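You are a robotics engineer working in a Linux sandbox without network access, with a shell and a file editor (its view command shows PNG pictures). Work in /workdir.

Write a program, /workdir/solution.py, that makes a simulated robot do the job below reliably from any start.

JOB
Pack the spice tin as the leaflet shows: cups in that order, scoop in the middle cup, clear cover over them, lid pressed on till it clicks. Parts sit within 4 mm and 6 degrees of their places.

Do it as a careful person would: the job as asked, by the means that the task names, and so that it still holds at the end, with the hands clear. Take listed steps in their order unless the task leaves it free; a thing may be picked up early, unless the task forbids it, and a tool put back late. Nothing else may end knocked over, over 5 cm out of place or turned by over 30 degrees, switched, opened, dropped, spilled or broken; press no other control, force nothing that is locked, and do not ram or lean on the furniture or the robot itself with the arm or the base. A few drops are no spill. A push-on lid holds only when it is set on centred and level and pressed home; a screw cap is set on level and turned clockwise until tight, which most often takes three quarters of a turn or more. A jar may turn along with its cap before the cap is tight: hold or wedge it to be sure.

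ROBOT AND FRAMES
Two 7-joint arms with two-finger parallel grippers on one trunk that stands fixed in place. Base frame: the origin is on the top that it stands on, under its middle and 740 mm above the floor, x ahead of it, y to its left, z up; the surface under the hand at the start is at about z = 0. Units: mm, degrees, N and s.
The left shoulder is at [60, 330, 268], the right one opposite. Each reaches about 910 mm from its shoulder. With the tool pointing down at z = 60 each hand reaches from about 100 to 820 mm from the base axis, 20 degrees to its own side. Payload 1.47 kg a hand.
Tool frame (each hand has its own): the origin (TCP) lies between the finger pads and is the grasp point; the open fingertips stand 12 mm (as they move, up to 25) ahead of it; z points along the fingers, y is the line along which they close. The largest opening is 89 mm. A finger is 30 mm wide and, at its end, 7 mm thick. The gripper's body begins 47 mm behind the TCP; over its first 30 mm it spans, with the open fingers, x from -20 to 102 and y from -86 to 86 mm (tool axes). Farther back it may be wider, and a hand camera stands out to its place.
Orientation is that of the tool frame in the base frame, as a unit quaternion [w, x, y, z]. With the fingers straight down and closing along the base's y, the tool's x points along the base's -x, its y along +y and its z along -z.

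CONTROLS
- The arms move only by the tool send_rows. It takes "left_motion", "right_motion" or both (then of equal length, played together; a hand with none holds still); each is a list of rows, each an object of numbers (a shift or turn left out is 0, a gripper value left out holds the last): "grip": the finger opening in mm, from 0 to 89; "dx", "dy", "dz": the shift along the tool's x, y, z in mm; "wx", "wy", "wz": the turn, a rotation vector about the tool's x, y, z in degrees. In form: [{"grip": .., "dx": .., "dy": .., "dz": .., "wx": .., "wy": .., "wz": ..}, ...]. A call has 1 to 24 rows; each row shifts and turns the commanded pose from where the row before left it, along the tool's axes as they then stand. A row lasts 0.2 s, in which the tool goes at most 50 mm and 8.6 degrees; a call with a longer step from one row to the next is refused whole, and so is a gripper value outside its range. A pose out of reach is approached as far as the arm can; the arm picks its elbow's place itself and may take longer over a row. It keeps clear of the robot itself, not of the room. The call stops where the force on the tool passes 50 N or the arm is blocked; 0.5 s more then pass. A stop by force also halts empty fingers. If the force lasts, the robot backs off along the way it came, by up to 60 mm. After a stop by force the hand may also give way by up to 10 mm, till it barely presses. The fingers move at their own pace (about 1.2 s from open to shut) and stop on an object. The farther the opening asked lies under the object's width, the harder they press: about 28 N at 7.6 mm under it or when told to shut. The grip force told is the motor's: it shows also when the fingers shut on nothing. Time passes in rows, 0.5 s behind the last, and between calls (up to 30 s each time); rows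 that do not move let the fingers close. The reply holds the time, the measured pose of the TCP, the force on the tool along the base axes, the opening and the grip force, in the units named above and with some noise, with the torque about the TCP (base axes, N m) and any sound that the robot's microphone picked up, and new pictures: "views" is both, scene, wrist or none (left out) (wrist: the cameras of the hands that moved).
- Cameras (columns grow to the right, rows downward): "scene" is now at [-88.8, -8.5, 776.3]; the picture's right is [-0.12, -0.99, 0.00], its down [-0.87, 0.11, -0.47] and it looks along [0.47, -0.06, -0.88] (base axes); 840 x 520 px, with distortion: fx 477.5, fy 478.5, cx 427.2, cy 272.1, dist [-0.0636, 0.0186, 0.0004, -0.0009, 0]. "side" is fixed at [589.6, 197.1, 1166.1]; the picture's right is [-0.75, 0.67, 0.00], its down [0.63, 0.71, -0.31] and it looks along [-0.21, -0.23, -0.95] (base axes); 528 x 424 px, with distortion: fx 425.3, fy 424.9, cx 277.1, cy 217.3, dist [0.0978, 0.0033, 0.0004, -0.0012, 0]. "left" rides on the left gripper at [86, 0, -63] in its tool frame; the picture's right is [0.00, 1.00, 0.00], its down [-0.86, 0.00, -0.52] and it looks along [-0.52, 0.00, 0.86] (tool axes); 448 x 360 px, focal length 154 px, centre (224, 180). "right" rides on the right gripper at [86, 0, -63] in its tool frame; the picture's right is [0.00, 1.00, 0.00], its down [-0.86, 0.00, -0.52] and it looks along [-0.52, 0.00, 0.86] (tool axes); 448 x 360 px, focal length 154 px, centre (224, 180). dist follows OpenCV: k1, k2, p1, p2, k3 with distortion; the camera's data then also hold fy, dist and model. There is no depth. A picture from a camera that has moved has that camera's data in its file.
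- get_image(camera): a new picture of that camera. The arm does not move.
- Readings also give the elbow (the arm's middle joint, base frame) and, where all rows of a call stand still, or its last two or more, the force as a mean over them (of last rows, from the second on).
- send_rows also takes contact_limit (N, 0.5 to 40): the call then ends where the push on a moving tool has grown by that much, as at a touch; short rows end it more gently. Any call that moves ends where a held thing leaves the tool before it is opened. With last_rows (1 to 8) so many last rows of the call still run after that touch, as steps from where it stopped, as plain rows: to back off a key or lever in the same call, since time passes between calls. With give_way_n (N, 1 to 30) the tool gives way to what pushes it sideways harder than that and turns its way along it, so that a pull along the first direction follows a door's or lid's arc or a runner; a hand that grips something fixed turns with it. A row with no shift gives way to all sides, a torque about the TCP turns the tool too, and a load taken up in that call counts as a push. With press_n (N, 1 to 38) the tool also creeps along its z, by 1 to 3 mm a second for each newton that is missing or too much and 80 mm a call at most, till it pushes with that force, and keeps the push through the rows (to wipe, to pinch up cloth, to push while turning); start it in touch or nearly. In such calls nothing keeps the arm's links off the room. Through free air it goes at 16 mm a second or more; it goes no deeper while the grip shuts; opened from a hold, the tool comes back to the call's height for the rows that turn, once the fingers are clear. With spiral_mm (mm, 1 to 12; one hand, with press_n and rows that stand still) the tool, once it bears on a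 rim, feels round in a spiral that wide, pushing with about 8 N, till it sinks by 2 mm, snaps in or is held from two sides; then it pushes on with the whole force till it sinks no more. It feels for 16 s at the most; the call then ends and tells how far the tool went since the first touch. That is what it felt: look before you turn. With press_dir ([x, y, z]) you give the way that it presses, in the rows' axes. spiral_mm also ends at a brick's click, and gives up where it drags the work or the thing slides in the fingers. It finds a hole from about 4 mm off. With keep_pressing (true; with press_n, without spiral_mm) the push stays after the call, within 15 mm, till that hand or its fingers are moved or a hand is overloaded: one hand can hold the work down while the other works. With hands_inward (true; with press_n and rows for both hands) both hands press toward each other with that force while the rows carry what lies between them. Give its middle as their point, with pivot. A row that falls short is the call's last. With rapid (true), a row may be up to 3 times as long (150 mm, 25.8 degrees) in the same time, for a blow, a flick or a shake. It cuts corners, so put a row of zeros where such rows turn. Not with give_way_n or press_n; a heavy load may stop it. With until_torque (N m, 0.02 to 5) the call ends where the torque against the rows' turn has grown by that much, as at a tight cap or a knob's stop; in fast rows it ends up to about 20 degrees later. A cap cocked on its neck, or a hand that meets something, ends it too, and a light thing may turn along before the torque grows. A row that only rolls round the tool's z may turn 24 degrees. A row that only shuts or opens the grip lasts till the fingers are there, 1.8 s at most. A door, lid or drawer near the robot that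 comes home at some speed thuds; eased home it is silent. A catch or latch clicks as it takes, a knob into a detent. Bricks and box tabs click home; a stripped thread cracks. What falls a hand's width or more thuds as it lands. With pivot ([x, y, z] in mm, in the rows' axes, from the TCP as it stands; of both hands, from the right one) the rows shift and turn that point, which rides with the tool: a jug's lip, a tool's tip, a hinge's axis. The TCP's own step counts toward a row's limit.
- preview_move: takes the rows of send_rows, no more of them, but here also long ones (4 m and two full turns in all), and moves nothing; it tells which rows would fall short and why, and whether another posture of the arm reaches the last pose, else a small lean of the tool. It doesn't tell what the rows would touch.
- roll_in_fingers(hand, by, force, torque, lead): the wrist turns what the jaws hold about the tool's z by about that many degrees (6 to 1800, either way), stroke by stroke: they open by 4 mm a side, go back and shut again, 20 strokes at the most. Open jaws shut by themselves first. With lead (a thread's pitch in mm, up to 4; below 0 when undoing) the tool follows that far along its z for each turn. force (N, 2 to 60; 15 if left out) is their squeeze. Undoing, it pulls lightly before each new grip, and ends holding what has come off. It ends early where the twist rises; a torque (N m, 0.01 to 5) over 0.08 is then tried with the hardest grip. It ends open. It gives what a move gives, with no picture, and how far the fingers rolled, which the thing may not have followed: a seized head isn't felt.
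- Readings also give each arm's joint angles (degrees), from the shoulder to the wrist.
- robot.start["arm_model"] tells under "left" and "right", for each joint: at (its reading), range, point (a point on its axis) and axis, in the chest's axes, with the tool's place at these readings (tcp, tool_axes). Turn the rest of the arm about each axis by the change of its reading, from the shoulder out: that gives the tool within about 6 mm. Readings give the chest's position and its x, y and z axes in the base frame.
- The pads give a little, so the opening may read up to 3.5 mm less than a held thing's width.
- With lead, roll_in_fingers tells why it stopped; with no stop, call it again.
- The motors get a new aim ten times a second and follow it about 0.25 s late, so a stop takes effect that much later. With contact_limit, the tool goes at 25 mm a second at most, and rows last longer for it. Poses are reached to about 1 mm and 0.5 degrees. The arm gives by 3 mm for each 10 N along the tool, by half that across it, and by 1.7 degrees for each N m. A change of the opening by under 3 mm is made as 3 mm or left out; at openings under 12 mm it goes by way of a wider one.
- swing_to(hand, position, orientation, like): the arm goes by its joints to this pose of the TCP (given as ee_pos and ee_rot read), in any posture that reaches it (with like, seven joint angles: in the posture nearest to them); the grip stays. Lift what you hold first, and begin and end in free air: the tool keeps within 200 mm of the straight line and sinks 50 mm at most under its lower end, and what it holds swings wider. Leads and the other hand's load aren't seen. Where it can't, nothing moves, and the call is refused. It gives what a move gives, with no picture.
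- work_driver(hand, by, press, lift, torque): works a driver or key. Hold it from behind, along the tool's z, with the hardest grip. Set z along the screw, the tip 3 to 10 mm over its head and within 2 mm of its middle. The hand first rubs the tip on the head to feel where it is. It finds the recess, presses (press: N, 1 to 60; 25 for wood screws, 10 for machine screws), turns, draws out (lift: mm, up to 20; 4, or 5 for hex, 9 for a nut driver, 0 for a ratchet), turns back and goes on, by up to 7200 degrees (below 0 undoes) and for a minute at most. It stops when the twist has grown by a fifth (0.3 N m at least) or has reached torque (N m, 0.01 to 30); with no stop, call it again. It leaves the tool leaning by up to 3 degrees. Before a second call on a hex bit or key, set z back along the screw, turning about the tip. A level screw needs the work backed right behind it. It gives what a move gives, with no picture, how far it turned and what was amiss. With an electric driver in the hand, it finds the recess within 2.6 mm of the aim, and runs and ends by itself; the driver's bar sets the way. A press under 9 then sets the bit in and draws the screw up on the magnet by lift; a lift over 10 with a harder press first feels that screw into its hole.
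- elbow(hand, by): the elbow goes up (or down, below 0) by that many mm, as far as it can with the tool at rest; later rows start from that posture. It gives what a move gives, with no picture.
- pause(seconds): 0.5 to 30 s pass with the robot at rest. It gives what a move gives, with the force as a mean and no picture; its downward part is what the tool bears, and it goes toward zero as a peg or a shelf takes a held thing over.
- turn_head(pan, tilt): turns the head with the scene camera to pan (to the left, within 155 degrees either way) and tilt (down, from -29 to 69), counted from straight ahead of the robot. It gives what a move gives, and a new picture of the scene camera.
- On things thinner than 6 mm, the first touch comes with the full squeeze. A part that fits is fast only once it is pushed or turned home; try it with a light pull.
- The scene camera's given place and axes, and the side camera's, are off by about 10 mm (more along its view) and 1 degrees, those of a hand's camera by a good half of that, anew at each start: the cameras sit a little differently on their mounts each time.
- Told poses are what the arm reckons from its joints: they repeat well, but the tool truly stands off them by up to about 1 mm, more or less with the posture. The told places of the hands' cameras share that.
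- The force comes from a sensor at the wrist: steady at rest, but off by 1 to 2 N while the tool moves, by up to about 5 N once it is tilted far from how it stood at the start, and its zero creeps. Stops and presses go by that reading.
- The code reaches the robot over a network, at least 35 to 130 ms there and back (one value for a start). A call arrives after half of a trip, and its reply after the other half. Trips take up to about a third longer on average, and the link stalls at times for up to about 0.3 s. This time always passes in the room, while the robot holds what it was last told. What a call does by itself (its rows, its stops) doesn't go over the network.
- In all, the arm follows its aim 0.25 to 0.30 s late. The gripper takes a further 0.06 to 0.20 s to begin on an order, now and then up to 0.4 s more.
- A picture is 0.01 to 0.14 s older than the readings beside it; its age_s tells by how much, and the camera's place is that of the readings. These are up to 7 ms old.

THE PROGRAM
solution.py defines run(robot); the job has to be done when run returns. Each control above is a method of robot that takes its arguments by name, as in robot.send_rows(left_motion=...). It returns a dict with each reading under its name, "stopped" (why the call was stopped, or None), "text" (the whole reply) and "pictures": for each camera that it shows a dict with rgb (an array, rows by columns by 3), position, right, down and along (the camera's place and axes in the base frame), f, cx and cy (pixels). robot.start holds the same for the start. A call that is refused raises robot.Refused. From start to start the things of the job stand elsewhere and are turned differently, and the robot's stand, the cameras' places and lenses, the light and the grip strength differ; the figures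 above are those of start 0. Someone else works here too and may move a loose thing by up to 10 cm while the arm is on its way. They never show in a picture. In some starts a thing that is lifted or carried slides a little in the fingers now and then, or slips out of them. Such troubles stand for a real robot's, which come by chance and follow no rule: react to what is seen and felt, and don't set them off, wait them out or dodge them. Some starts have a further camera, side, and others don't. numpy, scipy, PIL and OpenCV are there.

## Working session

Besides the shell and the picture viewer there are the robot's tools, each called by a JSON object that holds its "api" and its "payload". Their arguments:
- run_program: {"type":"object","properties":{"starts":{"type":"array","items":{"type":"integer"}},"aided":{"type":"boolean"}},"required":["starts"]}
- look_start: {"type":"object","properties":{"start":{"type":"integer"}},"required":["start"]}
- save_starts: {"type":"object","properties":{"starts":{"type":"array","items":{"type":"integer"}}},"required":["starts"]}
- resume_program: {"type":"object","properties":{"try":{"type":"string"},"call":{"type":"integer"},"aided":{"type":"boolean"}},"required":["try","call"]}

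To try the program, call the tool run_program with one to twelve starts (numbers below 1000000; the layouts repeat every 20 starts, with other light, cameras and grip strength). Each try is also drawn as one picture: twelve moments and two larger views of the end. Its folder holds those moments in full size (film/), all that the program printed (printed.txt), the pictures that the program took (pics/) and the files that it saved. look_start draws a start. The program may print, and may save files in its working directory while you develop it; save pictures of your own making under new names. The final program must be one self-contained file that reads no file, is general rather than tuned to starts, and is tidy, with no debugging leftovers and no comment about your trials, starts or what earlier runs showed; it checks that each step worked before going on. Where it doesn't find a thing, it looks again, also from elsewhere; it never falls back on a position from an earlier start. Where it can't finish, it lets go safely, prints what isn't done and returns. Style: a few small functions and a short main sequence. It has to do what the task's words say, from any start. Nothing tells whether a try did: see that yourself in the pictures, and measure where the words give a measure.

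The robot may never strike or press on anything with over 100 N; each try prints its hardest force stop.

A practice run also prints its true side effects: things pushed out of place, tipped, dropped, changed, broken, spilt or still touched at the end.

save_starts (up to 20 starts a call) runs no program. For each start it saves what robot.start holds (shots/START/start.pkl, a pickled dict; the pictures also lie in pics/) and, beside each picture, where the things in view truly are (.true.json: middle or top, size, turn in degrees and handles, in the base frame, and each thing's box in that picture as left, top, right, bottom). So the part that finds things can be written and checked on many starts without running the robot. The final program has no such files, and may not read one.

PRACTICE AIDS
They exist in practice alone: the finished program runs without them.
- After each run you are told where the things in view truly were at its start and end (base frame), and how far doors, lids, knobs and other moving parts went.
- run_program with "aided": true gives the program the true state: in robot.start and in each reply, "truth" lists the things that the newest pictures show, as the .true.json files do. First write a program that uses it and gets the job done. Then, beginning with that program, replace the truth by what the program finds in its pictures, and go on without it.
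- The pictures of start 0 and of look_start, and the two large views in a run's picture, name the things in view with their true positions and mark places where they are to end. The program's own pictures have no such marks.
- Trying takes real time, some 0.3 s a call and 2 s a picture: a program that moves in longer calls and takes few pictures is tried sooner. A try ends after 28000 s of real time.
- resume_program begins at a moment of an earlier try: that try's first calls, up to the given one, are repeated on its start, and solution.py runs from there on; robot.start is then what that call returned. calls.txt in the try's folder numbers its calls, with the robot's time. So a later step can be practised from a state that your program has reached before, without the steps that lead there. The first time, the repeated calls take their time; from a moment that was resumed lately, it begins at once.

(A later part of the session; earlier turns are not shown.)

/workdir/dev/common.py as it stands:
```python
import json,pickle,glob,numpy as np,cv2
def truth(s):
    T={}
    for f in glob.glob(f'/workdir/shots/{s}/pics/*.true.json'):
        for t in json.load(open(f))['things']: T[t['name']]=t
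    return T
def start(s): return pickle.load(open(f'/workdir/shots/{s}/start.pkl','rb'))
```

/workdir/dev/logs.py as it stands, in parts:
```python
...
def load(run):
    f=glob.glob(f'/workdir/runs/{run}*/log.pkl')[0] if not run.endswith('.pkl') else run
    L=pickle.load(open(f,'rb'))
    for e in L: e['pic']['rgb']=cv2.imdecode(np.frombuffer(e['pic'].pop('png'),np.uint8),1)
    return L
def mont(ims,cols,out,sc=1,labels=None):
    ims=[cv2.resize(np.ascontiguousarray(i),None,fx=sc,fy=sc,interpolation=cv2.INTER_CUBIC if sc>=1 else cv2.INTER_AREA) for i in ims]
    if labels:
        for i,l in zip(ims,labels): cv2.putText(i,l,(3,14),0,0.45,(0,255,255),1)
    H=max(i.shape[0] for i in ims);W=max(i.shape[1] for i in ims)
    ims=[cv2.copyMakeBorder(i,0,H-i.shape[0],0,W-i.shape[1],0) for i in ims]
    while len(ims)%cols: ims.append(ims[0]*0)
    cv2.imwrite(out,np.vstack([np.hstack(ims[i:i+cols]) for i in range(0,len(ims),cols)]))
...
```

{"api": "run_program", "payload": {"starts": [20,21,22,23,24,25,26,27,28,29], "aided": true}}

```text
start 20: the program ran to its end; ended at 314 s after 272 calls; force stops 0; side effects: none; picture: runs/012_start20/film.png
truly, at the start (base frame, mm): round spice tin middle [366.0, -75.0, 24.0], turned -102.0 degrees; turmeric cup middle [183.0, -229.0, 20.0], turned -16.0 degrees; chilli powder cup middle [129.0, -114.0, 20.0], turned -146.0 degrees; mustard seed cup middle [171.0, -409.0, 20.0], turned 69.0 degrees; urad dal cup middle [343.0, 134.0, 20.0], turned 117.0 degrees; cumin seed cup middle [322.0, -301.0, 20.0], turned -79.0 degrees; fennel seed cup middle [154.0, 257.0, 20.0], turned 45.0 degrees; red lentil cup middle [432.0, 103.0, 20.0], turned -178.0 degrees; brass spice scoop middle [555.0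, -297.0, 6.0], turned -157.0 degrees; clear inner cover middle [483.0, 371.0, 8.0], turned -44.0 degrees; spice tin lid middle [432.0, -475.0, 24.0], turned -20.0 degrees; leaflet middle [623.0, -42.0, 133.0], turned -81.0 degrees
truly, at the end (base frame, mm): round spice tin middle [366.0, -75.0, 24.0], turned -102.0 degrees; turmeric cup middle [366.0, -75.0, 24.0], turned -11.0 degrees; chilli powder cup middle [424.0, -74.0, 24.0], turned -147.0 degrees; mustard seed cup middle [395.0, -26.0, 24.0], turned 86.0 degrees; urad dal cup middle [337.0, -25.0, 24.0], turned 119.0 degrees; cumin seed cup middle [309.0, -74.0, 24.0], turned -77.0 degrees; fennel seed cup middle [338.0, -126.0, 24.0], turned 51.0 degrees; red lentil cup middle [395.0, -125.0, 24.0], turned -178.0 degrees; brass spice scoop middle [555.0, -297.0, 6.0], turned -157.0 degrees; clear inner cover middle [483.0, 371.0, 8.0], turned -44.0 degrees; spice tin lid middle [432.0, -475.0, 24.0], turned -20.0 degrees
Not finished: the scoop is not packed
END cpu 3.7

start 21: the program ran to its end; ended at 104 s after 89 calls; force stops 0; side effects: none; picture: runs/012_start21/film.png
truly, at the start (base frame, mm): round spice tin middle [374.0, 82.0, 24.0], turned -78.0 degrees; turmeric cup middle [249.0, -82.0, 20.0], turned -117.0 degrees; chilli powder cup middle [312.0, 287.0, 20.0], turned -72.0 degrees; mustard seed cup middle [212.0, 90.0, 20.0], turned 42.0 degrees; urad dal cup middle [470.0, 318.0, 20.0], turned 80.0 degrees; cumin seed cup middle [412.0, -80.0, 20.0], turned 163.0 degrees; fennel seed cup middle [119.0, 184.0, 20.0], turned 42.0 degrees; red lentil cup middle [205.0, 364.0, 20.0], turned -72.0 degrees; brass spice scoop middle [269.0, -170.0,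 6.0], turned 148.0 degrees; clear inner cover middle [407.0, 606.0, 8.0], turned -21.0 degrees; spice tin lid middle [497.0, -353.0, 24.0], turned -130.0 degrees; leaflet middle [645.0, 98.0, 133.0], turned -89.0 degrees
truly, at the end (base frame, mm): round spice tin middle [374.0, 82.0, 24.0], turned -78.0 degrees; turmeric cup middle [249.0, -82.0, 20.0], turned -117.0 degrees; chilli powder cup middle [312.0, 287.0, 20.0], turned -72.0 degrees; mustard seed cup middle [212.0, 90.0, 20.0], turned 42.0 degrees; urad dal cup middle [470.0, 318.0, 20.0], turned 80.0 degrees; cumin seed cup middle [412.0, -80.0, 20.0], turned 163.0 degrees; fennel seed cup middle [119.0, 184.0, 20.0], turned 42.0 degrees; red lentil cup middle [362.0, 128.0, 24.0], turned -34.0 degrees; brass spice scoop middle [269.0, -170.0, 6.0], turned 148.0 degrees; clear inner cover middle [407.0, 606.0, 8.0], turned -21.0 degrees; spice tin lid middle [497.0, -353.0, 24.0], turned -130.0 degrees
Not finished: the lentil is not packed
END cpu 2.0

start 22: the program ran to its end; ended at 45 s after 30 calls; force stops 0; side effects: none; picture: runs/012_start22/film.png
truly, at the start (base frame, mm): round spice tin middle [340.0, 200.0, 24.0], turned -90.0 degrees; turmeric cup middle [477.0, 6.0, 20.0], turned -129.0 degrees; chilli powder cup middle [142.0, 497.0, 20.0], turned 6.0 degrees; mustard seed cup middle [308.0, 58.0, 20.0], turned 173.0 degrees; urad dal cup middle [223.0, 359.0, 20.0], turned -26.0 degrees; cumin seed cup middle [495.0, 153.0, 20.0], turned 86.0 degrees; fennel seed cup middle [388.0, 428.0, 20.0], turned -58.0 degrees; red lentil cup middle [504.0, 497.0, 20.0], turned 1.0 degrees; brass spice scoop middle [378.0, -23.0, 6.0], turned 101.0 degrees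; clear inner cover middle [448.0, 675.0, 8.0], turned -160.0 degrees; spice tin lid middle [376.0, -274.0, 24.0], turned -51.0 degrees; leaflet middle [655.0, 217.0, 133.0], turned -91.0 degrees
truly, at the end (base frame, mm): round spice tin middle [340.0, 200.0, 24.0], turned -90.0 degrees; turmeric cup middle [477.0, 6.0, 20.0], turned -129.0 degrees; chilli powder cup middle [142.0, 497.0, 20.0], turned 6.0 degrees; mustard seed cup middle [308.0, 58.0, 20.0], turned 173.0 degrees; urad dal cup middle [223.0, 359.0, 20.0], turned -26.0 degrees; cumin seed cup middle [495.0, 153.0, 20.0], turned 86.0 degrees; fennel seed cup middle [388.0, 428.0, 20.0], turned -58.0 degrees; red lentil cup middle [504.0, 497.0, 20.0], turned 1.0 degrees; brass spice scoop middle [378.0, -23.0, 6.0], turned 101.0 degrees; clear inner cover middle [448.0, 675.0, 8.0], turned -160.0 degrees; spice tin lid middle [376.0, -274.0, 24.0], turned -51.0 degrees
Not finished: the right hand did not get through
END cpu 0.6

start 23: the program ran to its end; ended at 311 s after 280 calls; force stops 0; side effects: none; picture: runs/012_start23/film.png
truly, at the start (base frame, mm): round spice tin middle [267.0, 1.0, 24.0], turned 91.0 degrees; turmeric cup middle [437.0, 104.0, 20.0], turned 26.0 degrees; chilli powder cup middle [477.0, 330.0, 20.0], turned -57.0 degrees; mustard seed cup middle [465.0, 1.0, 20.0], turned 49.0 degrees; urad dal cup middle [276.0, 298.0, 20.0], turned 17.0 degrees; cumin seed cup middle [221.0, 200.0, 20.0], turned 121.0 degrees; fennel seed cup middle [394.0, 238.0, 20.0], turned 31.0 degrees; red lentil cup middle [228.0, 397.0, 20.0], turned -50.0 degrees; brass spice scoop middle [133.0, -117.0, 6.0], turned 118.0 degrees; clear inner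 cover middle [450.0, 519.0, 8.0], turned 41.0 degrees; spice tin lid middle [366.0, -328.0, 24.0], turned -164.0 degrees; leaflet middle [641.0, 54.0, 133.0], turned -93.0 degrees
truly, at the end (base frame, mm): round spice tin middle [265.0, -3.0, 24.0], turned 92.0 degrees; turmeric cup middle [264.0, -3.0, 24.0], turned 28.0 degrees; chilli powder cup middle [322.0, -2.0, 24.0], turned -122.0 degrees; mustard seed cup middle [294.0, 47.0, 24.0], turned 49.0 degrees; urad dal cup middle [236.0, 47.0, 24.0], turned 17.0 degrees; cumin seed cup middle [208.0, -3.0, 24.0], turned 123.0 degrees; fennel seed cup middle [236.0, -52.0, 24.0], turned 34.0 degrees; red lentil cup middle [294.0, -53.0, 24.0], turned -51.0 degrees; brass spice scoop middle [265.0, -3.0, 36.0], turned -90.0 degrees; clear inner cover middle [264.0, -2.0, 52.0], turned 41.0 degrees; spice tin lid middle [265.0, -3.0, 63.0], turned -164.0 degrees
END cpu 2.6

start 24: the program ran to its end; ended at 87 s after 80 calls; force stops 0; side effects: none; picture: runs/012_start24/film.png
truly, at the start (base frame, mm): round spice tin middle [215.0, 41.0, 24.0], turned -92.0 degrees; turmeric cup middle [451.0, -85.0, 20.0], turned 52.0 degrees; chilli powder cup middle [432.0, 328.0, 20.0], turned 159.0 degrees; mustard seed cup middle [228.0, -125.0, 20.0], turned 37.0 degrees; urad dal cup middle [199.0, 252.0, 20.0], turned -21.0 degrees; cumin seed cup middle [395.0, 117.0, 20.0], turned -154.0 degrees; fennel seed cup middle [327.0, 227.0, 20.0], turned 3.0 degrees; red lentil cup middle [366.0, 20.0, 20.0], turned -128.0 degrees; brass spice scoop middle [379.0, -82.0, 6.0], turned 116.0 degrees; clear inner cover middle [239.0, 496.0, 8.0], turned -165.0 degrees; spice tin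 lid middle [493.0, -368.0, 24.0], turned -154.0 degrees; leaflet middle [627.0, 134.0, 133.0], turned -83.0 degrees
truly, at the end (base frame, mm): round spice tin middle [215.0, 41.0, 24.0], turned -92.0 degrees; turmeric cup middle [451.0, -85.0, 20.0], turned 52.0 degrees; chilli powder cup middle [432.0, 328.0, 20.0], turned 159.0 degrees; mustard seed cup middle [228.0, -125.0, 20.0], turned 37.0 degrees; urad dal cup middle [199.0, 252.0, 20.0], turned -21.0 degrees; cumin seed cup middle [395.0, 117.0, 20.0], turned -154.0 degrees; fennel seed cup middle [327.0, 227.0, 20.0], turned 3.0 degrees; red lentil cup middle [263.0, 11.0, 30.0], turned -139.0 degrees; brass spice scoop middle [379.0, -82.0, 6.0], turned 116.0 degrees; clear inner cover middle [239.0, 496.0, 8.0], turned -165.0 degrees; spice tin lid middle [493.0, -368.0, 24.0], turned -154.0 degrees
Not finished: the lentil is not packed
END cpu 1.9

start 25: the program ran to its end; ended at 362 s after 321 calls; force stops 0; side effects: none; picture: runs/012_start25/film.png
truly, at the start (base frame, mm): round spice tin middle [332.0, 115.0, 24.0], turned -99.0 degrees; turmeric cup middle [123.0, 83.0, 20.0], turned -82.0 degrees; chilli powder cup middle [280.0, 335.0, 20.0], turned 100.0 degrees; mustard seed cup middle [304.0, -94.0, 20.0], turned -94.0 degrees; urad dal cup middle [136.0, 174.0, 20.0], turned 162.0 degrees; cumin seed cup middle [386.0, -117.0, 20.0], turned -75.0 degrees; fennel seed cup middle [487.0, 159.0, 20.0], turned -118.0 degrees; red lentil cup middle [435.0, 288.0, 20.0], turned 153.0 degrees; brass spice scoop middle [242.0, -162.0, 6.0], turned 129.0 degrees; clear inner cover middle [349.0, 543.0, 8.0], turned -64.0 degrees; spice tin lid middle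 [292.0, -314.0, 24.0], turned -10.0 degrees; leaflet middle [648.0, 133.0, 133.0], turned -90.0 degrees
truly, at the end (base frame, mm): round spice tin middle [332.0, 114.0, 24.0], turned -99.0 degrees; turmeric cup middle [332.0, 115.0, 24.0], turned -81.0 degrees; chilli powder cup middle [389.0, 113.0, 24.0], turned 40.0 degrees; mustard seed cup middle [360.0, 165.0, 24.0], turned -95.0 degrees; urad dal cup middle [302.0, 163.0, 24.0], turned 164.0 degrees; cumin seed cup middle [275.0, 114.0, 24.0], turned -77.0 degrees; fennel seed cup middle [303.0, 65.0, 24.0], turned -102.0 degrees; red lentil cup middle [360.0, 64.0, 24.0], turned 153.0 degrees; brass spice scoop middle [332.0, 114.0, 36.0], turned -89.0 degrees; clear inner cover middle [332.0, 114.0, 52.0], turned -63.0 degrees; spice tin lid middle [332.0, 114.0, 63.0], turned -10.0 degrees
Not finished: the lid is not packed
END cpu 3.5

start 26: the program ran to its end; ended at 307 s after 294 calls; force stops 0; side effects: none; picture: runs/012_start26/film.png
truly, at the start (base frame, mm): round spice tin middle [384.0, 35.0, 24.0], turned 16.0 degrees; turmeric cup middle [172.0, -38.0, 20.0], turned -26.0 degrees; chilli powder cup middle [277.0, 492.0, 20.0], turned 30.0 degrees; mustard seed cup middle [230.0, 66.0, 20.0], turned -177.0 degrees; urad dal cup middle [456.0, 318.0, 20.0], turned -64.0 degrees; cumin seed cup middle [272.0, -153.0, 20.0], turned 140.0 degrees; fennel seed cup middle [362.0, 360.0, 20.0], turned 24.0 degrees; red lentil cup middle [162.0, 279.0, 20.0], turned -82.0 degrees; brass spice scoop middle [156.0, -255.0, 6.0], turned 64.0 degrees; clear inner cover middle [494.0, 565.0, 8.0], turned -160.0 degrees; spice tin lid middle [492.0, -286.0,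 24.0], turned 163.0 degrees; leaflet middle [633.0, 116.0, 133.0], turned -88.0 degrees
truly, at the end (base frame, mm): round spice tin middle [384.0, 35.0, 24.0], turned 16.0 degrees; turmeric cup middle [384.0, 35.0, 24.0], turned -24.0 degrees; chilli powder cup middle [442.0, 34.0, 24.0], turned -78.0 degrees; mustard seed cup middle [412.0, 84.0, 24.0], turned -131.0 degrees; urad dal cup middle [356.0, 85.0, 24.0], turned -66.0 degrees; cumin seed cup middle [326.0, 36.0, 24.0], turned 140.0 degrees; fennel seed cup middle [354.0, -15.0, 24.0], turned 55.0 degrees; red lentil cup middle [413.0, -16.0, 24.0], turned -82.0 degrees; brass spice scoop middle [155.0, -259.0, 6.0], turned 37.0 degrees; clear inner cover middle [494.0, 565.0, 8.0], turned -160.0 degrees; spice tin lid middle [492.0, -286.0, 24.0], turned 163.0 degrees
Not finished: the scoop is not packed
END cpu 3.7

start 27: the program ran to its end; ended at 361 s after 313 calls; force stops 0; side effects: none; picture: runs/012_start27/film.png
truly, at the start (base frame, mm): round spice tin middle [332.0, 82.0, 24.0], turned -85.0 degrees; turmeric cup middle [484.0, 45.0, 20.0], turned -36.0 degrees; chilli powder cup middle [228.0, 226.0, 20.0], turned -82.0 degrees; mustard seed cup middle [182.0, -212.0, 20.0], turned -144.0 degrees; urad dal cup middle [169.0, 6.0, 20.0], turned -93.0 degrees; cumin seed cup middle [389.0, -81.0, 20.0], turned 159.0 degrees; fennel seed cup middle [454.0, 325.0, 20.0], turned 77.0 degrees; red lentil cup middle [275.0, 381.0, 20.0], turned -37.0 degrees; brass spice scoop middle [250.0, -235.0, 6.0], turned -84.0 degrees; clear inner cover middle [476.0, 504.0, 8.0], turned 145.0 degrees; spice tin lid middle [507.0, -319.0, 24.0], turned 77.0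 degrees; leaflet middle [639.0, 100.0, 133.0], turned -90.0 degrees
truly, at the end (base frame, mm): round spice tin middle [330.0, 80.0, 24.0], turned -85.0 degrees; turmeric cup middle [330.0, 80.0, 24.0], turned -37.0 degrees; chilli powder cup middle [388.0, 80.0, 24.0], turned -112.0 degrees; mustard seed cup middle [358.0, 130.0, 24.0], turned -132.0 degrees; urad dal cup middle [302.0, 130.0, 24.0], turned -92.0 degrees; cumin seed cup middle [272.0, 79.0, 24.0], turned 175.0 degrees; fennel seed cup middle [301.0, 30.0, 24.0], turned 78.0 degrees; red lentil cup middle [358.0, 31.0, 24.0], turned -37.0 degrees; brass spice scoop middle [330.0, 80.0, 36.0], turned -90.0 degrees; clear inner cover middle [331.0, 80.0, 52.0], turned 145.0 degrees; spice tin lid middle [330.0, 80.0, 63.0], turned 77.0 degrees
END cpu 3.0

start 28: the program ran to its end; ended at 355 s after 320 calls; force stops 0; side effects: dabba lid is still touched; picture: runs/012_start28/film.png
truly, at the start (base frame, mm): round spice tin middle [211.0, 93.0, 24.0], turned 1.0 degrees; turmeric cup middle [443.0, -119.0, 20.0], turned 75.0 degrees; chilli powder cup middle [59.0, 213.0, 20.0], turned -155.0 degrees; mustard seed cup middle [375.0, 20.0, 20.0], turned -144.0 degrees; urad dal cup middle [487.0, 299.0, 20.0], turned 155.0 degrees; cumin seed cup middle [382.0, 126.0, 20.0], turned 136.0 degrees; fennel seed cup middle [312.0, 283.0, 20.0], turned 168.0 degrees; red lentil cup middle [150.0, 456.0, 20.0], turned 11.0 degrees; brass spice scoop middle [182.0, -152.0, 6.0], turned -25.0 degrees; clear inner cover middle [521.0, 453.0, 8.0], turned 83.0 degrees; spice tin lid middle [420.0, -326.0, 24.0], turned 146.0 degrees; leaflet middle [646.0, 80.0, 133.0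], turned -89.0 degrees
truly, at the end (base frame, mm): round spice tin middle [211.0, 93.0, 24.0], turned 1.0 degrees; turmeric cup middle [211.0, 92.0, 24.0], turned 76.0 degrees; chilli powder cup middle [269.0, 92.0, 24.0], turned -129.0 degrees; mustard seed cup middle [240.0, 143.0, 24.0], turned -146.0 degrees; urad dal cup middle [183.0, 142.0, 24.0], turned 154.0 degrees; cumin seed cup middle [153.0, 92.0, 24.0], turned 136.0 degrees; fennel seed cup middle [183.0, 43.0, 24.0], turned 166.0 degrees; red lentil cup middle [240.0, 43.0, 24.0], turned -15.0 degrees; brass spice scoop middle [211.0, 93.0, 36.0], turned -90.0 degrees; clear inner cover middle [212.0, 93.0, 52.0], turned 86.0 degrees; spice tin lid middle [124.0, -47.0, 59.0], turned 154.0 degrees
Not finished: the right hand did not get through
END cpu 3.3

start 29: the program ran to its end; ended at 346 s after 292 calls; force stops 0; side effects: none; picture: runs/012_start29/film.png
truly, at the start (base frame, mm): round spice tin middle [340.0, 50.0, 24.0], turned -90.0 degrees; turmeric cup middle [426.0, 199.0, 20.0], turned -13.0 degrees; chilli powder cup middle [197.0, 453.0, 20.0], turned -116.0 degrees; mustard seed cup middle [425.0, -161.0, 20.0], turned -137.0 degrees; urad dal cup middle [103.0, 76.0, 20.0], turned -132.0 degrees; cumin seed cup middle [189.0, -30.0, 20.0], turned -137.0 degrees; fennel seed cup middle [287.0, -124.0, 20.0], turned 17.0 degrees; red lentil cup middle [234.0, 193.0, 20.0], turned 153.0 degrees; brass spice scoop middle [414.0, -81.0, 6.0], turned 126.0 degrees; clear inner cover middle [461.0, 408.0, 8.0], turned -151.0 degrees; spice tin lid middle [400.0, -348.0, 24.0], turned -80.0 degrees; leaflet middle [639.0, 52.0, 133.0], turned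 -89.0 degrees
truly, at the end (base frame, mm): round spice tin middle [339.0, 48.0, 24.0], turned -90.0 degrees; turmeric cup middle [338.0, 49.0, 24.0], turned -11.0 degrees; chilli powder cup middle [397.0, 49.0, 24.0], turned 138.0 degrees; mustard seed cup middle [367.0, 98.0, 24.0], turned -137.0 degrees; urad dal cup middle [309.0, 98.0, 24.0], turned -135.0 degrees; cumin seed cup middle [281.0, 49.0, 24.0], turned -136.0 degrees; fennel seed cup middle [310.0, 0.0, 24.0], turned 15.0 degrees; red lentil cup middle [368.0, -1.0, 24.0], turned 153.0 degrees; brass spice scoop middle [338.0, 49.0, 36.0], turned -90.0 degrees; clear inner cover middle [338.0, 48.0, 52.0], turned -151.0 degrees; spice tin lid middle [339.0, 48.0, 63.0], turned -80.0 degrees
END cpu 2.7
```

```bash
cd /workdir; for s in 20 21 22 24; do echo "== $s"; grep -B3 -A2 -E "TROUBLE|moved" runs/012_start$s/notes.txt | grep -v "^--" | sed 's/; the commanded pose.*//; s/the force on the tool changed by as much as was asked/TOUCH/' | cut -c1-230 | head -16; done
```

```text
== 20
 299.0 #246 follow right [366.5 -74.4 110.   45.    0. ] miss [ 0.7  0.  -0.1] 0.23 
 300.2 #248 follow right [344.8 -96.2 125.   45.    0. ] miss [0.2 0.1 0.6] 0.33 
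 300.2 #249 RESULT turmeric [0. 0.] [4.0, 44.0] -11.0 0 [366. -75.]
 300.2 #249 TROUBLE scoop no hand reaches the scoop
 300.2 #250   state [345.  -96.1 125.6] 88.0 {'name': 'brass spice scoop', 'centre': [555.0, -297.0, 6.0], 'size': [38.0, 20.0, 11.0], 'yaw': -157.0, 'tilt': 0, 'foot_top_z': [0.0, 11.0]}
 303.3 #252 follow right [344.8 -96.2 150.   45.    0. ] miss [-0.7 -0.4 -0.2] 0.23 
 303.3 #254   state {'name': 'brass spice scoop', 'centre': [555.0, -297.0, 6.0], 'size': [38.0, 20.0, 11.0], 'yaw': -157.0, 'tilt': 0, 'foot_top_z': [0.0, 11.0]}
 303.3 #254 TROUBLE scoop no hand reaches the scoop
 303.3 #255   state [344.1 -96.6 149.8] 35.6 {'name': 'brass spice scoop', 'centre': [555.0, -297.0, 6.0], 'size': [38.0, 20.0, 11.0], 'yaw': -157.0, 'tilt': 0, 'foot_top_z': [0.0, 11.0]}
 304.7 #258   state {'name': 'brass spice scoop', 'centre': [555.0, -297.0, 6.0], 'size': [38.0, 20.0, 11.0], 'yaw': -157.0, 'tilt': 0, 'foot_top_z': [0.0, 11.0]}
 304.7 #258 TROUBLE scoop no hand reaches the scoop
 304.7 #259   state [344.2 -96.7 149.6] 35.6 {'name': 'brass spice scoop', 'centre': [555.0, -297.0, 6.0], 'size': [38.0, 20.0, 11.0], 'yaw': -157.0, 'tilt': 0, 'foot_top_z': [0.0, 11.0]}
 306.1 #262   state {'name': 'brass spice scoop', 'centre': [555.0, -297.0, 6.0], 'size': [38.0, 20.0, 11.0], 'yaw': -157.0, 'tilt': 0, 'foot_top_z': [0.0, 11.0]}
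 306.1 #262 TROUBLE scoop no hand reaches the scoop
 306.1 #263   state [344.2 -96.7 149.6] 35.6 {'name': 'brass spice scoop', 'centre': [555.0, -297.0, 6.0], 'size': [38.0, 20.0, 11.0], 'yaw': -157.0, 'tilt': 0, 'foot_top_z': [0.0, 11.0]}
 307.5 #266   state {'name': 'brass spice scoop', 'centre': [555.0, -297.0, 6.0], 'size': [38.0, 20.0, 11.0], 'yaw': -157.0, 'tilt': 0, 'foot_top_z': [0.0, 11.0]}
== 21
  85.3 #66 gripped lentil 55.6
  86.9 #67 follow left [260.  380.  111.7 -60.    0. ] miss [-0.7 -0.1  0. ] 0.44 
  90.1 #69 follow left [402.8  32.2 111.7 -60.    0. ] miss [-14.4  33.   -0.6] 0.43 stopped in row 12 (left hand): the held thing left the tool
  91.2 #70 TROUBLE lentil the left hand did not get through
  91.2 #71   state [388.2  65.2 110.8] 43.2 {'name': 'red lentil cup', 'centre': [362.0, 128.0, 24.0], 'size': [56.0, 55.0, 40.0], 'yaw': -34.0, 'tilt': 0, 'foot_top_z': [4.0, 44.0]}
  94.2 #73 follow left [388.2  65.2 150.  -60.2   0.4] miss [-0.3  0.1  0.1] 0.03 
  94.2 #75   state {'name': 'red lentil cup', 'centre': [362.0, 128.0, 24.0], 'size': [56.0, 55.0, 40.0], 'yaw': -34.0, 'tilt': 0, 'foot_top_z': [4.0, 44.0]}
  94.2 #75 TROUBLE lentil no hand reaches the lentil
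  94.2 #76   state [387.9  65.3 150.1] 71.2 {'name': 'red lentil cup', 'centre': [362.0, 128.0, 24.0], 'size': [56.0, 55.0, 40.0], 'yaw': -34.0, 'tilt': 0, 'foot_top_z': [4.0, 44.0]}
  95.7 #79   state {'name': 'red lentil cup', 'centre': [362.0, 128.0, 24.0], 'size': [56.0, 55.0, 40.0], 'yaw': -34.0, 'tilt': 0, 'foot_top_z': [4.0, 44.0]}
  95.7 #79 TROUBLE lentil no hand reaches the lentil
  95.7 #80   state [388.   65.3 149.9] 71.2 {'name': 'red lentil cup', 'centre': [362.0, 128.0, 24.0], 'size': [56.0, 55.0, 40.0], 'yaw': -34.0, 'tilt': 0, 'foot_top_z': [4.0, 44.0]}
  97.2 #83   state {'name': 'red lentil cup', 'centre': [362.0, 128.0, 24.0], 'size': [56.0, 55.0, 40.0], 'yaw': -34.0, 'tilt': 0, 'foot_top_z': [4.0, 44.0]}
  97.2 #83 TROUBLE lentil no hand reaches the lentil
  97.2 #84   state [388.   65.3 149.9] 71.2 {'name': 'red lentil cup', 'centre': [362.0, 128.0, 24.0], 'size': [56.0, 55.0, 40.0], 'yaw': -34.0, 'tilt': 0, 'foot_top_z': [4.0, 44.0]}
  98.6 #87   state {'name': 'red lentil cup', 'centre': [362.0, 128.0, 24.0], 'size': [56.0, 55.0, 40.0], 'yaw': -34.0, 'tilt': 0, 'foot_top_z': [4.0, 44.0]}
== 22
== 24
  68.1 #53 gripped lentil 55.8
  69.8 #54 follow left [366.   20.  111.7  15.    0. ] miss [-0.5  0.1  0. ] 0.24 
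  72.5 #56 follow left [243.8  -8.8 111.7 -60.    0. ] miss [0.9 0.1 0.4] 0.48 stopped in row 11 (left hand): the held thing left the tool
  73.5 #57 TROUBLE lentil the left hand did not get through
  73.5 #58   state [244.8  -8.8 112.1] 44.1 {'name': 'red lentil cup', 'centre': [263.0, 11.0, 30.0], 'size': [56.0, 55.0, 40.0], 'yaw': -139.0, 'tilt': 84, 'foot_top_z': [-7.0, 67.0]}
  76.1 #60 follow left [244.8  -8.8 150.  -59.6   0.1] miss [-0.3  0.3  0.2] 0.06 
  76.1 #62   state {'name': 'red lentil cup', 'centre': [263.0, 11.0, 30.0], 'size': [56.0, 55.0, 40.0], 'yaw': -139.0, 'tilt': 84, 'foot_top_z': [-7.0, 67.0]}
  76.1 #62 TROUBLE lentil no hand reaches the lentil
  76.1 #63   state [244.5  -8.5 150.2] 72.2 {'name': 'red lentil cup', 'centre': [263.0, 11.0, 30.0], 'size': [56.0, 55.0, 40.0], 'yaw': -139.0, 'tilt': 84, 'foot_top_z': [-7.0, 67.0]}
  77.4 #66   state {'name': 'red lentil cup', 'centre': [263.0, 11.0, 30.0], 'size': [56.0, 55.0, 40.0], 'yaw': -139.0, 'tilt': 84, 'foot_top_z': [-7.0, 67.0]}
  77.4 #66 TROUBLE lentil no hand reaches the lentil
  77.4 #67   state [244.4  -8.5 150.1] 72.2 {'name': 'red lentil cup', 'centre': [263.0, 11.0, 30.0], 'size': [56.0, 55.0, 40.0], 'yaw': -139.0, 'tilt': 84, 'foot_top_z': [-7.0, 67.0]}
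  78.8 #70   state {'name': 'red lentil cup', 'centre': [263.0, 11.0, 30.0], 'size': [56.0, 55.0, 40.0], 'yaw': -139.0, 'tilt': 84, 'foot_top_z': [-7.0, 67.0]}
  78.8 #70 TROUBLE lentil no hand reaches the lentil
  78.8 #71   state [244.4  -8.5 150.1] 72.2 {'name': 'red lentil cup', 'centre': [263.0, 11.0, 30.0], 'size': [56.0, 55.0, 40.0], 'yaw': -139.0, 'tilt': 84, 'foot_top_z': [-7.0, 67.0]}
  80.2 #74   state {'name': 'red lentil cup', 'centre': [263.0, 11.0, 30.0], 'size': [56.0, 55.0, 40.0], 'yaw': -139.0, 'tilt': 84, 'foot_top_z': [-7.0, 67.0]}
```

```bash
cd /workdir; for s in 25 26 28; do echo "== $s"; grep -B5 -A2 -E "TROUBLE|moved" runs/012_start$s/notes.txt | grep -v "^--" | sed 's/; the commanded pose.*//; s/the force on the tool changed by as much as was asked/TOUCH/' | cut -c1-210 | head -22; done; grep -c TROUBLE runs/012_start*/notes.txt
```

```text
== 25
  49.0 #37 follow right [304.1 126.  125.  -21.4   0. ] miss [ 0.  -0.7 -0.5] 0.38 
  50.1 #39 follow right [304.1 126.  150.  -21.4   0. ] miss [0.1 0.1 0.3] 0.26 
  54.6 #41 follow right [ 250. -620.  380.  -90.    0.] miss [-3.6  0.6  1.7] 0.11 
  56.7 #43 follow right [ 246.5 -619.   380.   -90.    -0.2] miss [ 0.2 -0.4  0.4] 0.08 
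  59.6 #46 PLAN lentil left [435. 288.  54. -60.   0.] [361.  65. 112. -60.   0.]
  64.8 #48 TRUTH moved red lentil cup [435.0, 288.0, 20.0] [444.0, 344.0, 20.0] 153.0 153.0
  64.8 #48 follow left [435.  288.  118.7 -60.    0. ] miss [ 0.1 -0.7 -0.2] 0.36 
  64.8 #49 TRUTH moved red lentil cup [444.0, 344.0, 20.0] [445.0, 347.0, 20.0] 153.0 153.0
  64.8 #49 TROUBLE lentil the lentil has been moved
  64.8 #50   state [435.1 287.3 118.5] 72.0 {'name': 'red lentil cup', 'centre': [445.0, 349.0, 20.0], 'size': [56.0, 55.0, 40.0], 'yaw': 153.0, 'tilt': 0, 'foot_top_z': [0.0, 40.0]}
  65.8 #51 TRUTH moved red lentil cup [445.0, 349.0, 20.0] [446.0, 357.0, 20.0] 153.0 153.0
  66.8 #52 follow left [435. 288. 150. -60.   0.] miss [0.5 0.7 1.5] 0.26 
  66.8 #54   state {'name': 'red lentil cup', 'centre': [446.0, 357.0, 20.0], 'size': [56.0, 55.0, 40.0], 'yaw': 153.0, 'tilt': 0, 'foot_top_z': [0.0, 40.0]}
 340.4 #292 touched True 40.89999999999999
 343.5 #293 EXTRA send_rows {'heard': 'snap'}
 343.5 #293 press 24 35.0 [-0.4, 0.0, 20.1] 27.6 snap
 344.7 #294 back [331.9 114.6  91. ] [4.9, 5.0, 2.3]
 349.4 #297 follow right [332.  114.6 150.  -60.1   0.1] miss [-3.  -3.3 -4.9] 0.6 
 350.4 #298 TROUBLE lid the right hand did not get through
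 350.4 #299   state [329.1 111.3 145. ] 43.6 {'name': 'spice tin lid', 'centre': [332.0, 114.0, 63.0], 'size': [185.0, 185.0, 47.0], 'yaw': -10.0, 'tilt': 0, 'foot_top_z': [39.0, 86.0]}
 352.3 #301 follow right [329.1 111.3 150.  -60.1  -0.2] miss [ 0.3  0.  -0.2] 0.23 
 352.3 #303   state {'name': 'spice tin lid', 'centre': [332.0, 114.0, 63.0], 'size': [185.0, 185.0, 47.0], 'yaw': -10.0, 'tilt': 0, 'foot_top_z': [39.0, 86.0]}
== 26
 143.6 #125 RESULT cumin [-0.5  1. ] [4.0, 44.0] 140.0 0 [384.  35.]
 144.7 #126 follow right [354.  35. 150.  -0.   0.] miss [-0.5  0.5 -0.1] 0.2 
 148.7 #128 follow right [ 250. -620.  380.  -90.    0.] miss [-0.5  0.4  2.3] 0.37 
 148.7 #129 PLAN urad left [456. 318.  54. -60.   0.] [355.  85. 112. -60.   0.]
 153.6 #131 follow left [456.  318.  118.7 -60.    0. ] miss [-0.5 -0.8 -1.5] 0.25 
 154.9 #133 TRUTH moved urad dal cup [456.0, 318.0, 20.0] [448.0, 266.0, 20.0] -64.0 -67.0
 154.9 #133 follow left [456.  318.   78.7 -60.    0. ] miss [0.  0.2 0.4] 0.41 
 154.9 #134 TROUBLE urad the urad has been moved
 154.9 #135   state [456.  318.2  79.1] 71.2 {'name': 'urad dal cup', 'centre': [448.0, 266.0, 20.0], 'size': [56.0, 55.0, 40.0], 'yaw': -67.0, 'tilt': 0, 'foot_top_z': [0.0, 40.0]}
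 157.0 #137 follow left [456. 318. 150. -60.   0.] miss [-0.2 -0.7 -0.2] 0.3 
 250.7 #228 PLAN scoop right [ 162. -251.   33.   38.   18.] [ 236. -216.   91.   33.   18.]
 254.2 #230 follow right [ 161.6 -250.6  110.    38.    18. ] miss [-0.8  0.1  1.4] 0.26 
 255.5 #232 follow right [ 161.6 -250.6   70.    38.    18. ] miss [ 0.5 -0.2  0.1] 0.25 
 257.9 #234 follow right [ 161.6 -250.6   32.9   38.    18. ] miss [-0.5 -0.1 -0.2] 0.27 
 259.9 #235 gripped scoop 8.4
 259.9 #235 TROUBLE scoop the fingers missed the scoop
 259.9 #236   state [ 162.2 -250.    34.5] 8.4 {'name': 'brass spice scoop', 'centre': [156.0, -255.0, 6.0], 'size': [38.0, 20.0, 11.0], 'yaw': 38.0, 'tilt': 0, 'foot_top_z': [0.0, 11.0]}
 262.7 #238 follow right [ 161.6 -250.6  150.    38.    18. ] miss [ 0.5 -0.6  0.7] 0.26 
 262.7 #241 PLAN scoop right [ 162. -252.   33.   38.   18.] [ 236. -216.   91.   33.   18.]
 264.1 #243 follow right [ 161.6 -251.7  110.    37.6   18. ] miss [-0.2 -0.2 -0.2] 0.31 
 265.3 #245 follow right [ 161.6 -251.7   70.    37.6   18. ] miss [-0.4 -0.1  0.2] 0.27 
 267.8 #247 follow right [ 161.6 -251.7   32.9   37.6   18. ] miss [ 0.4 -0.1 -0.3] 0.62 
== 28
 292.9 #259 follow left [521. 453.  70.  60.   0.] miss [-0.2  0.2  0. ] 0.47 
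 295.6 #261 follow left [521. 453.  30.  60.   0.] miss [-0.1  0.1  0.3] 0.11 
 296.9 #262 gripped cover 17.1
 298.5 #263 follow left [521. 453.  88.  60.   0.] miss [-0.2 -0.2  0. ] 0.11 
 300.1 #266 follow left [353.9  10.5  88.   60.    0. ] miss [101.9 336.3   0.1] 0.54 stopped in row 5 (left hand): the held thing left the tool
 301.0 #267 TROUBLE cover the left hand did not get through
 301.0 #268   state [455.7 346.6  87.9] 5.2 {'name': 'clear inner cover', 'centre': [486.0, 400.0, 8.0], 'size': [171.0, 171.0, 16.0], 'yaw': 86.0, 'tilt': 0, 'foot_top_z': [0.0, 16.0]}
 303.4 #270 follow left [455.7 346.6 150.   60.2  -0.2] miss [-0.1  0.1  0.1] 0.44 
 335.2 #305 follow right [ 420.  -326.    80.8  -45.     0. ] miss [-0.8 -0.6  0.5] 0.12 
 337.3 #307 follow right [ 420.  -326.    55.8  -45.     0. ] miss [ 0.9  0.4 -0.3] 0.03 
 338.6 #308 gripped lid 27.5
 340.4 #309 follow right [ 420.  -326.   127.8  -45.     0. ] miss [-0.8 -0.3 -0. ] 0.03 
 344.4 #312 follow right [ 94.3 -23.7 127.8 -45.    0. ] miss [ 6.3 -0.7  3.1] 1.2 
 345.3 #313 TROUBLE lid the right hand did not get through
 345.3 #314   state [100.4 -24.3 131. ] 27.5 {'name': 'spice tin lid', 'centre': [111.0, -33.0, 102.0], 'size': [185.0, 185.0, 47.0], 'yaw': 151.0, 'tilt': 7, 'foot_top_z': [67.0, 137.0]}
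 348.8 #316 follow right [100.4 -24.3 150.  -45.   -0.9] miss [-6.4 -1.  -4.4] 0.99 
runs/012_start20/notes.txt:5
runs/012_start21/notes.txt:4
runs/012_start22/notes.txt:0
runs/012_start23/notes.txt:0
runs/012_start24/notes.txt:5
runs/012_start25/notes.txt:6
runs/012_start26/notes.txt:6
runs/012_start27/notes.txt:0
runs/012_start28/notes.txt:2
runs/012_start29/notes.txt:0
```

```bash
cd /workdir
tail -4 runs/012_start22/notes.txt | cut -c1-250; python - <<'EOF'
import sys; sys.path.insert(0,'dev')
from logs import *
ims=[];lab=[]
for r,calls in (('012_start21',(71,74)),('012_start24',(58,61)),('012_start20',(254,)),('012_start26',(233,)),('012_start28',(314,)),('012_start29',None)):
    L=load(r)
    for e in L:
        if (calls and e['call'] in calls) or (not calls and e['tag'] in('beside lid','beside cover','lifted scoop','check scoop','lifted cover')):
            im=e['pic']['rgb'][::-1,::-1,::-1] if e['cam']!='scene' else e['pic']['rgb'][:360,300:748,::-1]
            ims.append(im); lab.append(r[4:]+' '+e['tag'])
mont(ims,4,'view/a.png',1.0,lab)
EOF
```

```text
  27.9 #23 follow left [322.8 175.4 150.   55.1   0. ] miss [-0.2  0.6  0.3] 0.27 
  31.4 #25 follow left [250. 620. 380.  90.   0.] miss [-0.6  0.2  0.3] 0.16 
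  37.5 #27 follow right [334.1  10.3 276.9  78.3  -0. ] miss [ 4.1 -1.4 -0.6] 0.3 
  44.8 #30 follow right [ 250. -620.  380.  -90.    0.] miss [-2.7 -0.2 -2. ] 0.36 
```

View /workdir/view/a.png

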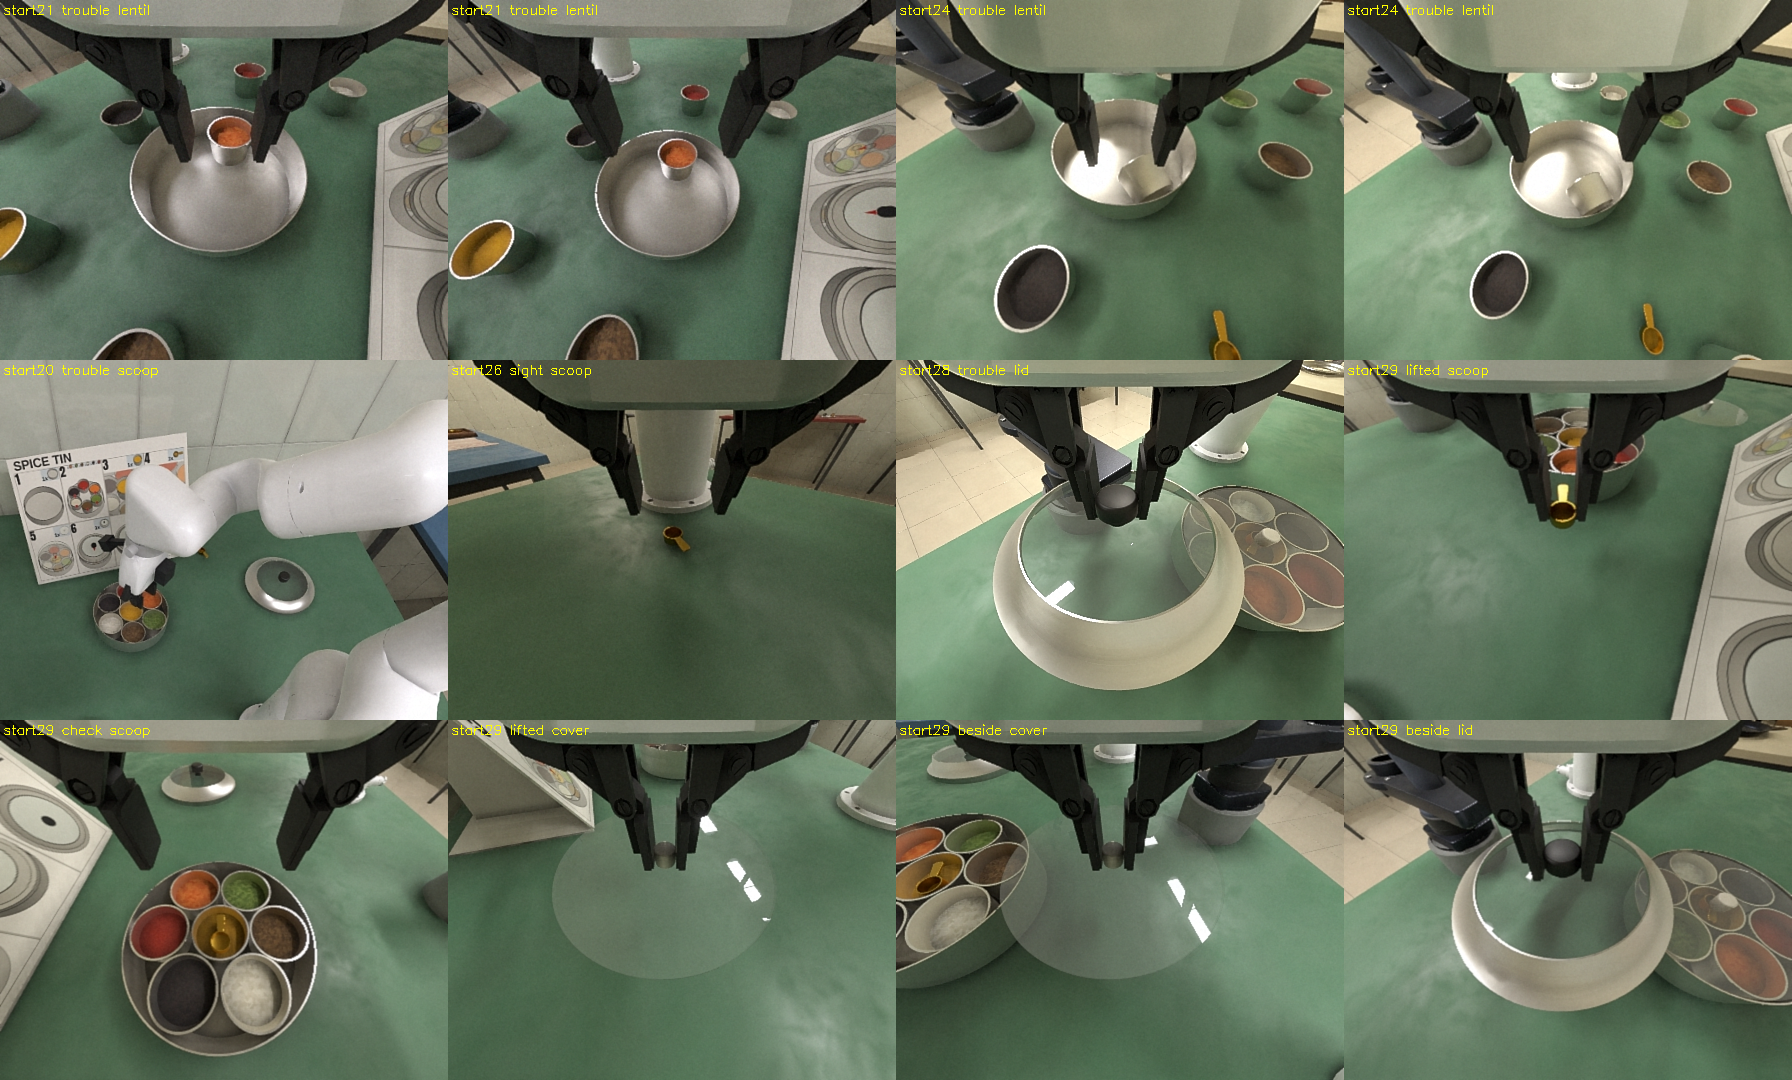

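```bash
cd /workdir; grep -h " align " runs/012_start*/notes.txt | awk '{print}' | python -c "
import sys,re,collections
d=collections.defaultdict(list)
for l in sys.stdin:
    m=re.search(r'align (\w+) \[(.*?)\].*tilt (\S+) (\S+)',l); v=[float(x) for x in m.group(2).split()]+[float(m.group(3)),float(m.group(4))]
    d[m.group(1) if m.group(1) in('scoop','cover','lid') else 'cup'].append(v)
import numpy as np
np.set_printoptions(suppress=True,precision=1)
for k,v in d.items(): v=np.array(v); print(k,len(v),'mean',v.mean(0),'min',v.min(0),'max',v.max(0))
"; grep -h -E "touched|press|back" runs/012_start2[379]/notes.txt | cut -c1-110 | grep -v "False" | head -40; python -c "
import sys; sys.path.insert(0,'dev')
from common import *
print(start(0)['arm_model']['left']['range'])"; grep -h -E "RESULT" runs/012_start*/notes.txt | awk '{print $5,$6,$7,$8}' | tr -d '[]' | awk '{if ($1*$1+$2*$2>2.2) print}'
```

```text
cup 49 mean [ -0.2  -0.1 -13.6   0.1  55.4] min [ -1.5  -1.7 -14.6   0.   54.5] max [  1.    1.  -12.5   1.   55.7]
scoop 5 mean [  0.4  -0.  -19.5   0.6  19.5] min [ -0.6  -1.  -20.4   0.   19.2] max [  1.9   0.8 -18.6   2.   19.7]
cover 5 mean [  0.    0.1 -13.7   0.4  17.3] min [ -0.5  -0.7 -14.2   0.   17.1] max [  0.7   1.  -13.5   1.   17.6]
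lid 4 mean [-0.1  0.1 -8.3  0.2 27.6] min [-0.6 -0.1 -8.9  0.  27.5] max [ 0.4  0.2 -7.6  1.  27.6]
  73.9 #57 touched True 4.699999999999996
 234.1 #214 touched True 31.800000000000004
 266.6 #243 touched True 44.8
 296.7 #270 touched True 41.0
 299.7 #271 press 24 38.900000000000006 [-1.4, -0.5, 23.1] 27.6 snap
 300.8 #272 back [264.5  -2.8  94.3] [1.8, 4.0, -0.9]
  73.4 #57 touched True 4.799999999999997
 177.7 #155 touched True
 281.8 #246 touched True 30.700000000000003
 314.4 #275 touched True 44.599999999999994
 344.6 #302 touched True 41.900000000000006
 347.6 #303 press 24 39.900000000000006 [1.2, -1.3, 21.4] 27.5 snap
 348.8 #304 back [331.3  80.5  94.7] [3.6, 3.6, 3.3]
 349.9 #305 back [330.6  79.8  94.6] [3.8, 4.1, -0.9]
  78.1 #61 touched True 4.300000000000004
 268.4 #226 touched True 29.699999999999996
 300.4 #255 touched True 44.900000000000006
 331.2 #282 touched True 41.000000000000014
 334.2 #283 press 24 36.10000000000001 [-2.4, -2.1, 23.0] 27.6 snap
 335.4 #284 back [338.7  48.5  91.1] [2.8, 3.5, -1.4]
[[-175.0, 175.0], [-116.0, 118.0], [-175.0, 175.0], [-3.0, 181.0], [-175.0, 175.0], [-95.0, 178.0], [-175.0, 175.0]]
```

```bash
cd /workdir; python - <<'EOF'
import sys; sys.path.insert(0,'dev')
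from logs import *
ims=[];lab=[]
for s in (20,22,23,24,25,26,27,28):
    L=load('012_start%d'%s)
    E=[e for e in L if e['tag']=='calib']
    for e in E[:4] if s%2==0 else E[4:]:
        ims.append(e['pic']['rgb'][::-1,::-1,::-1][60:,30:-30]); lab.append('%d %s'%(s,e['cam']))
mont(ims[:20],4,'view/a.png',1.0,lab)
EOF
```

```text
(no output)
```

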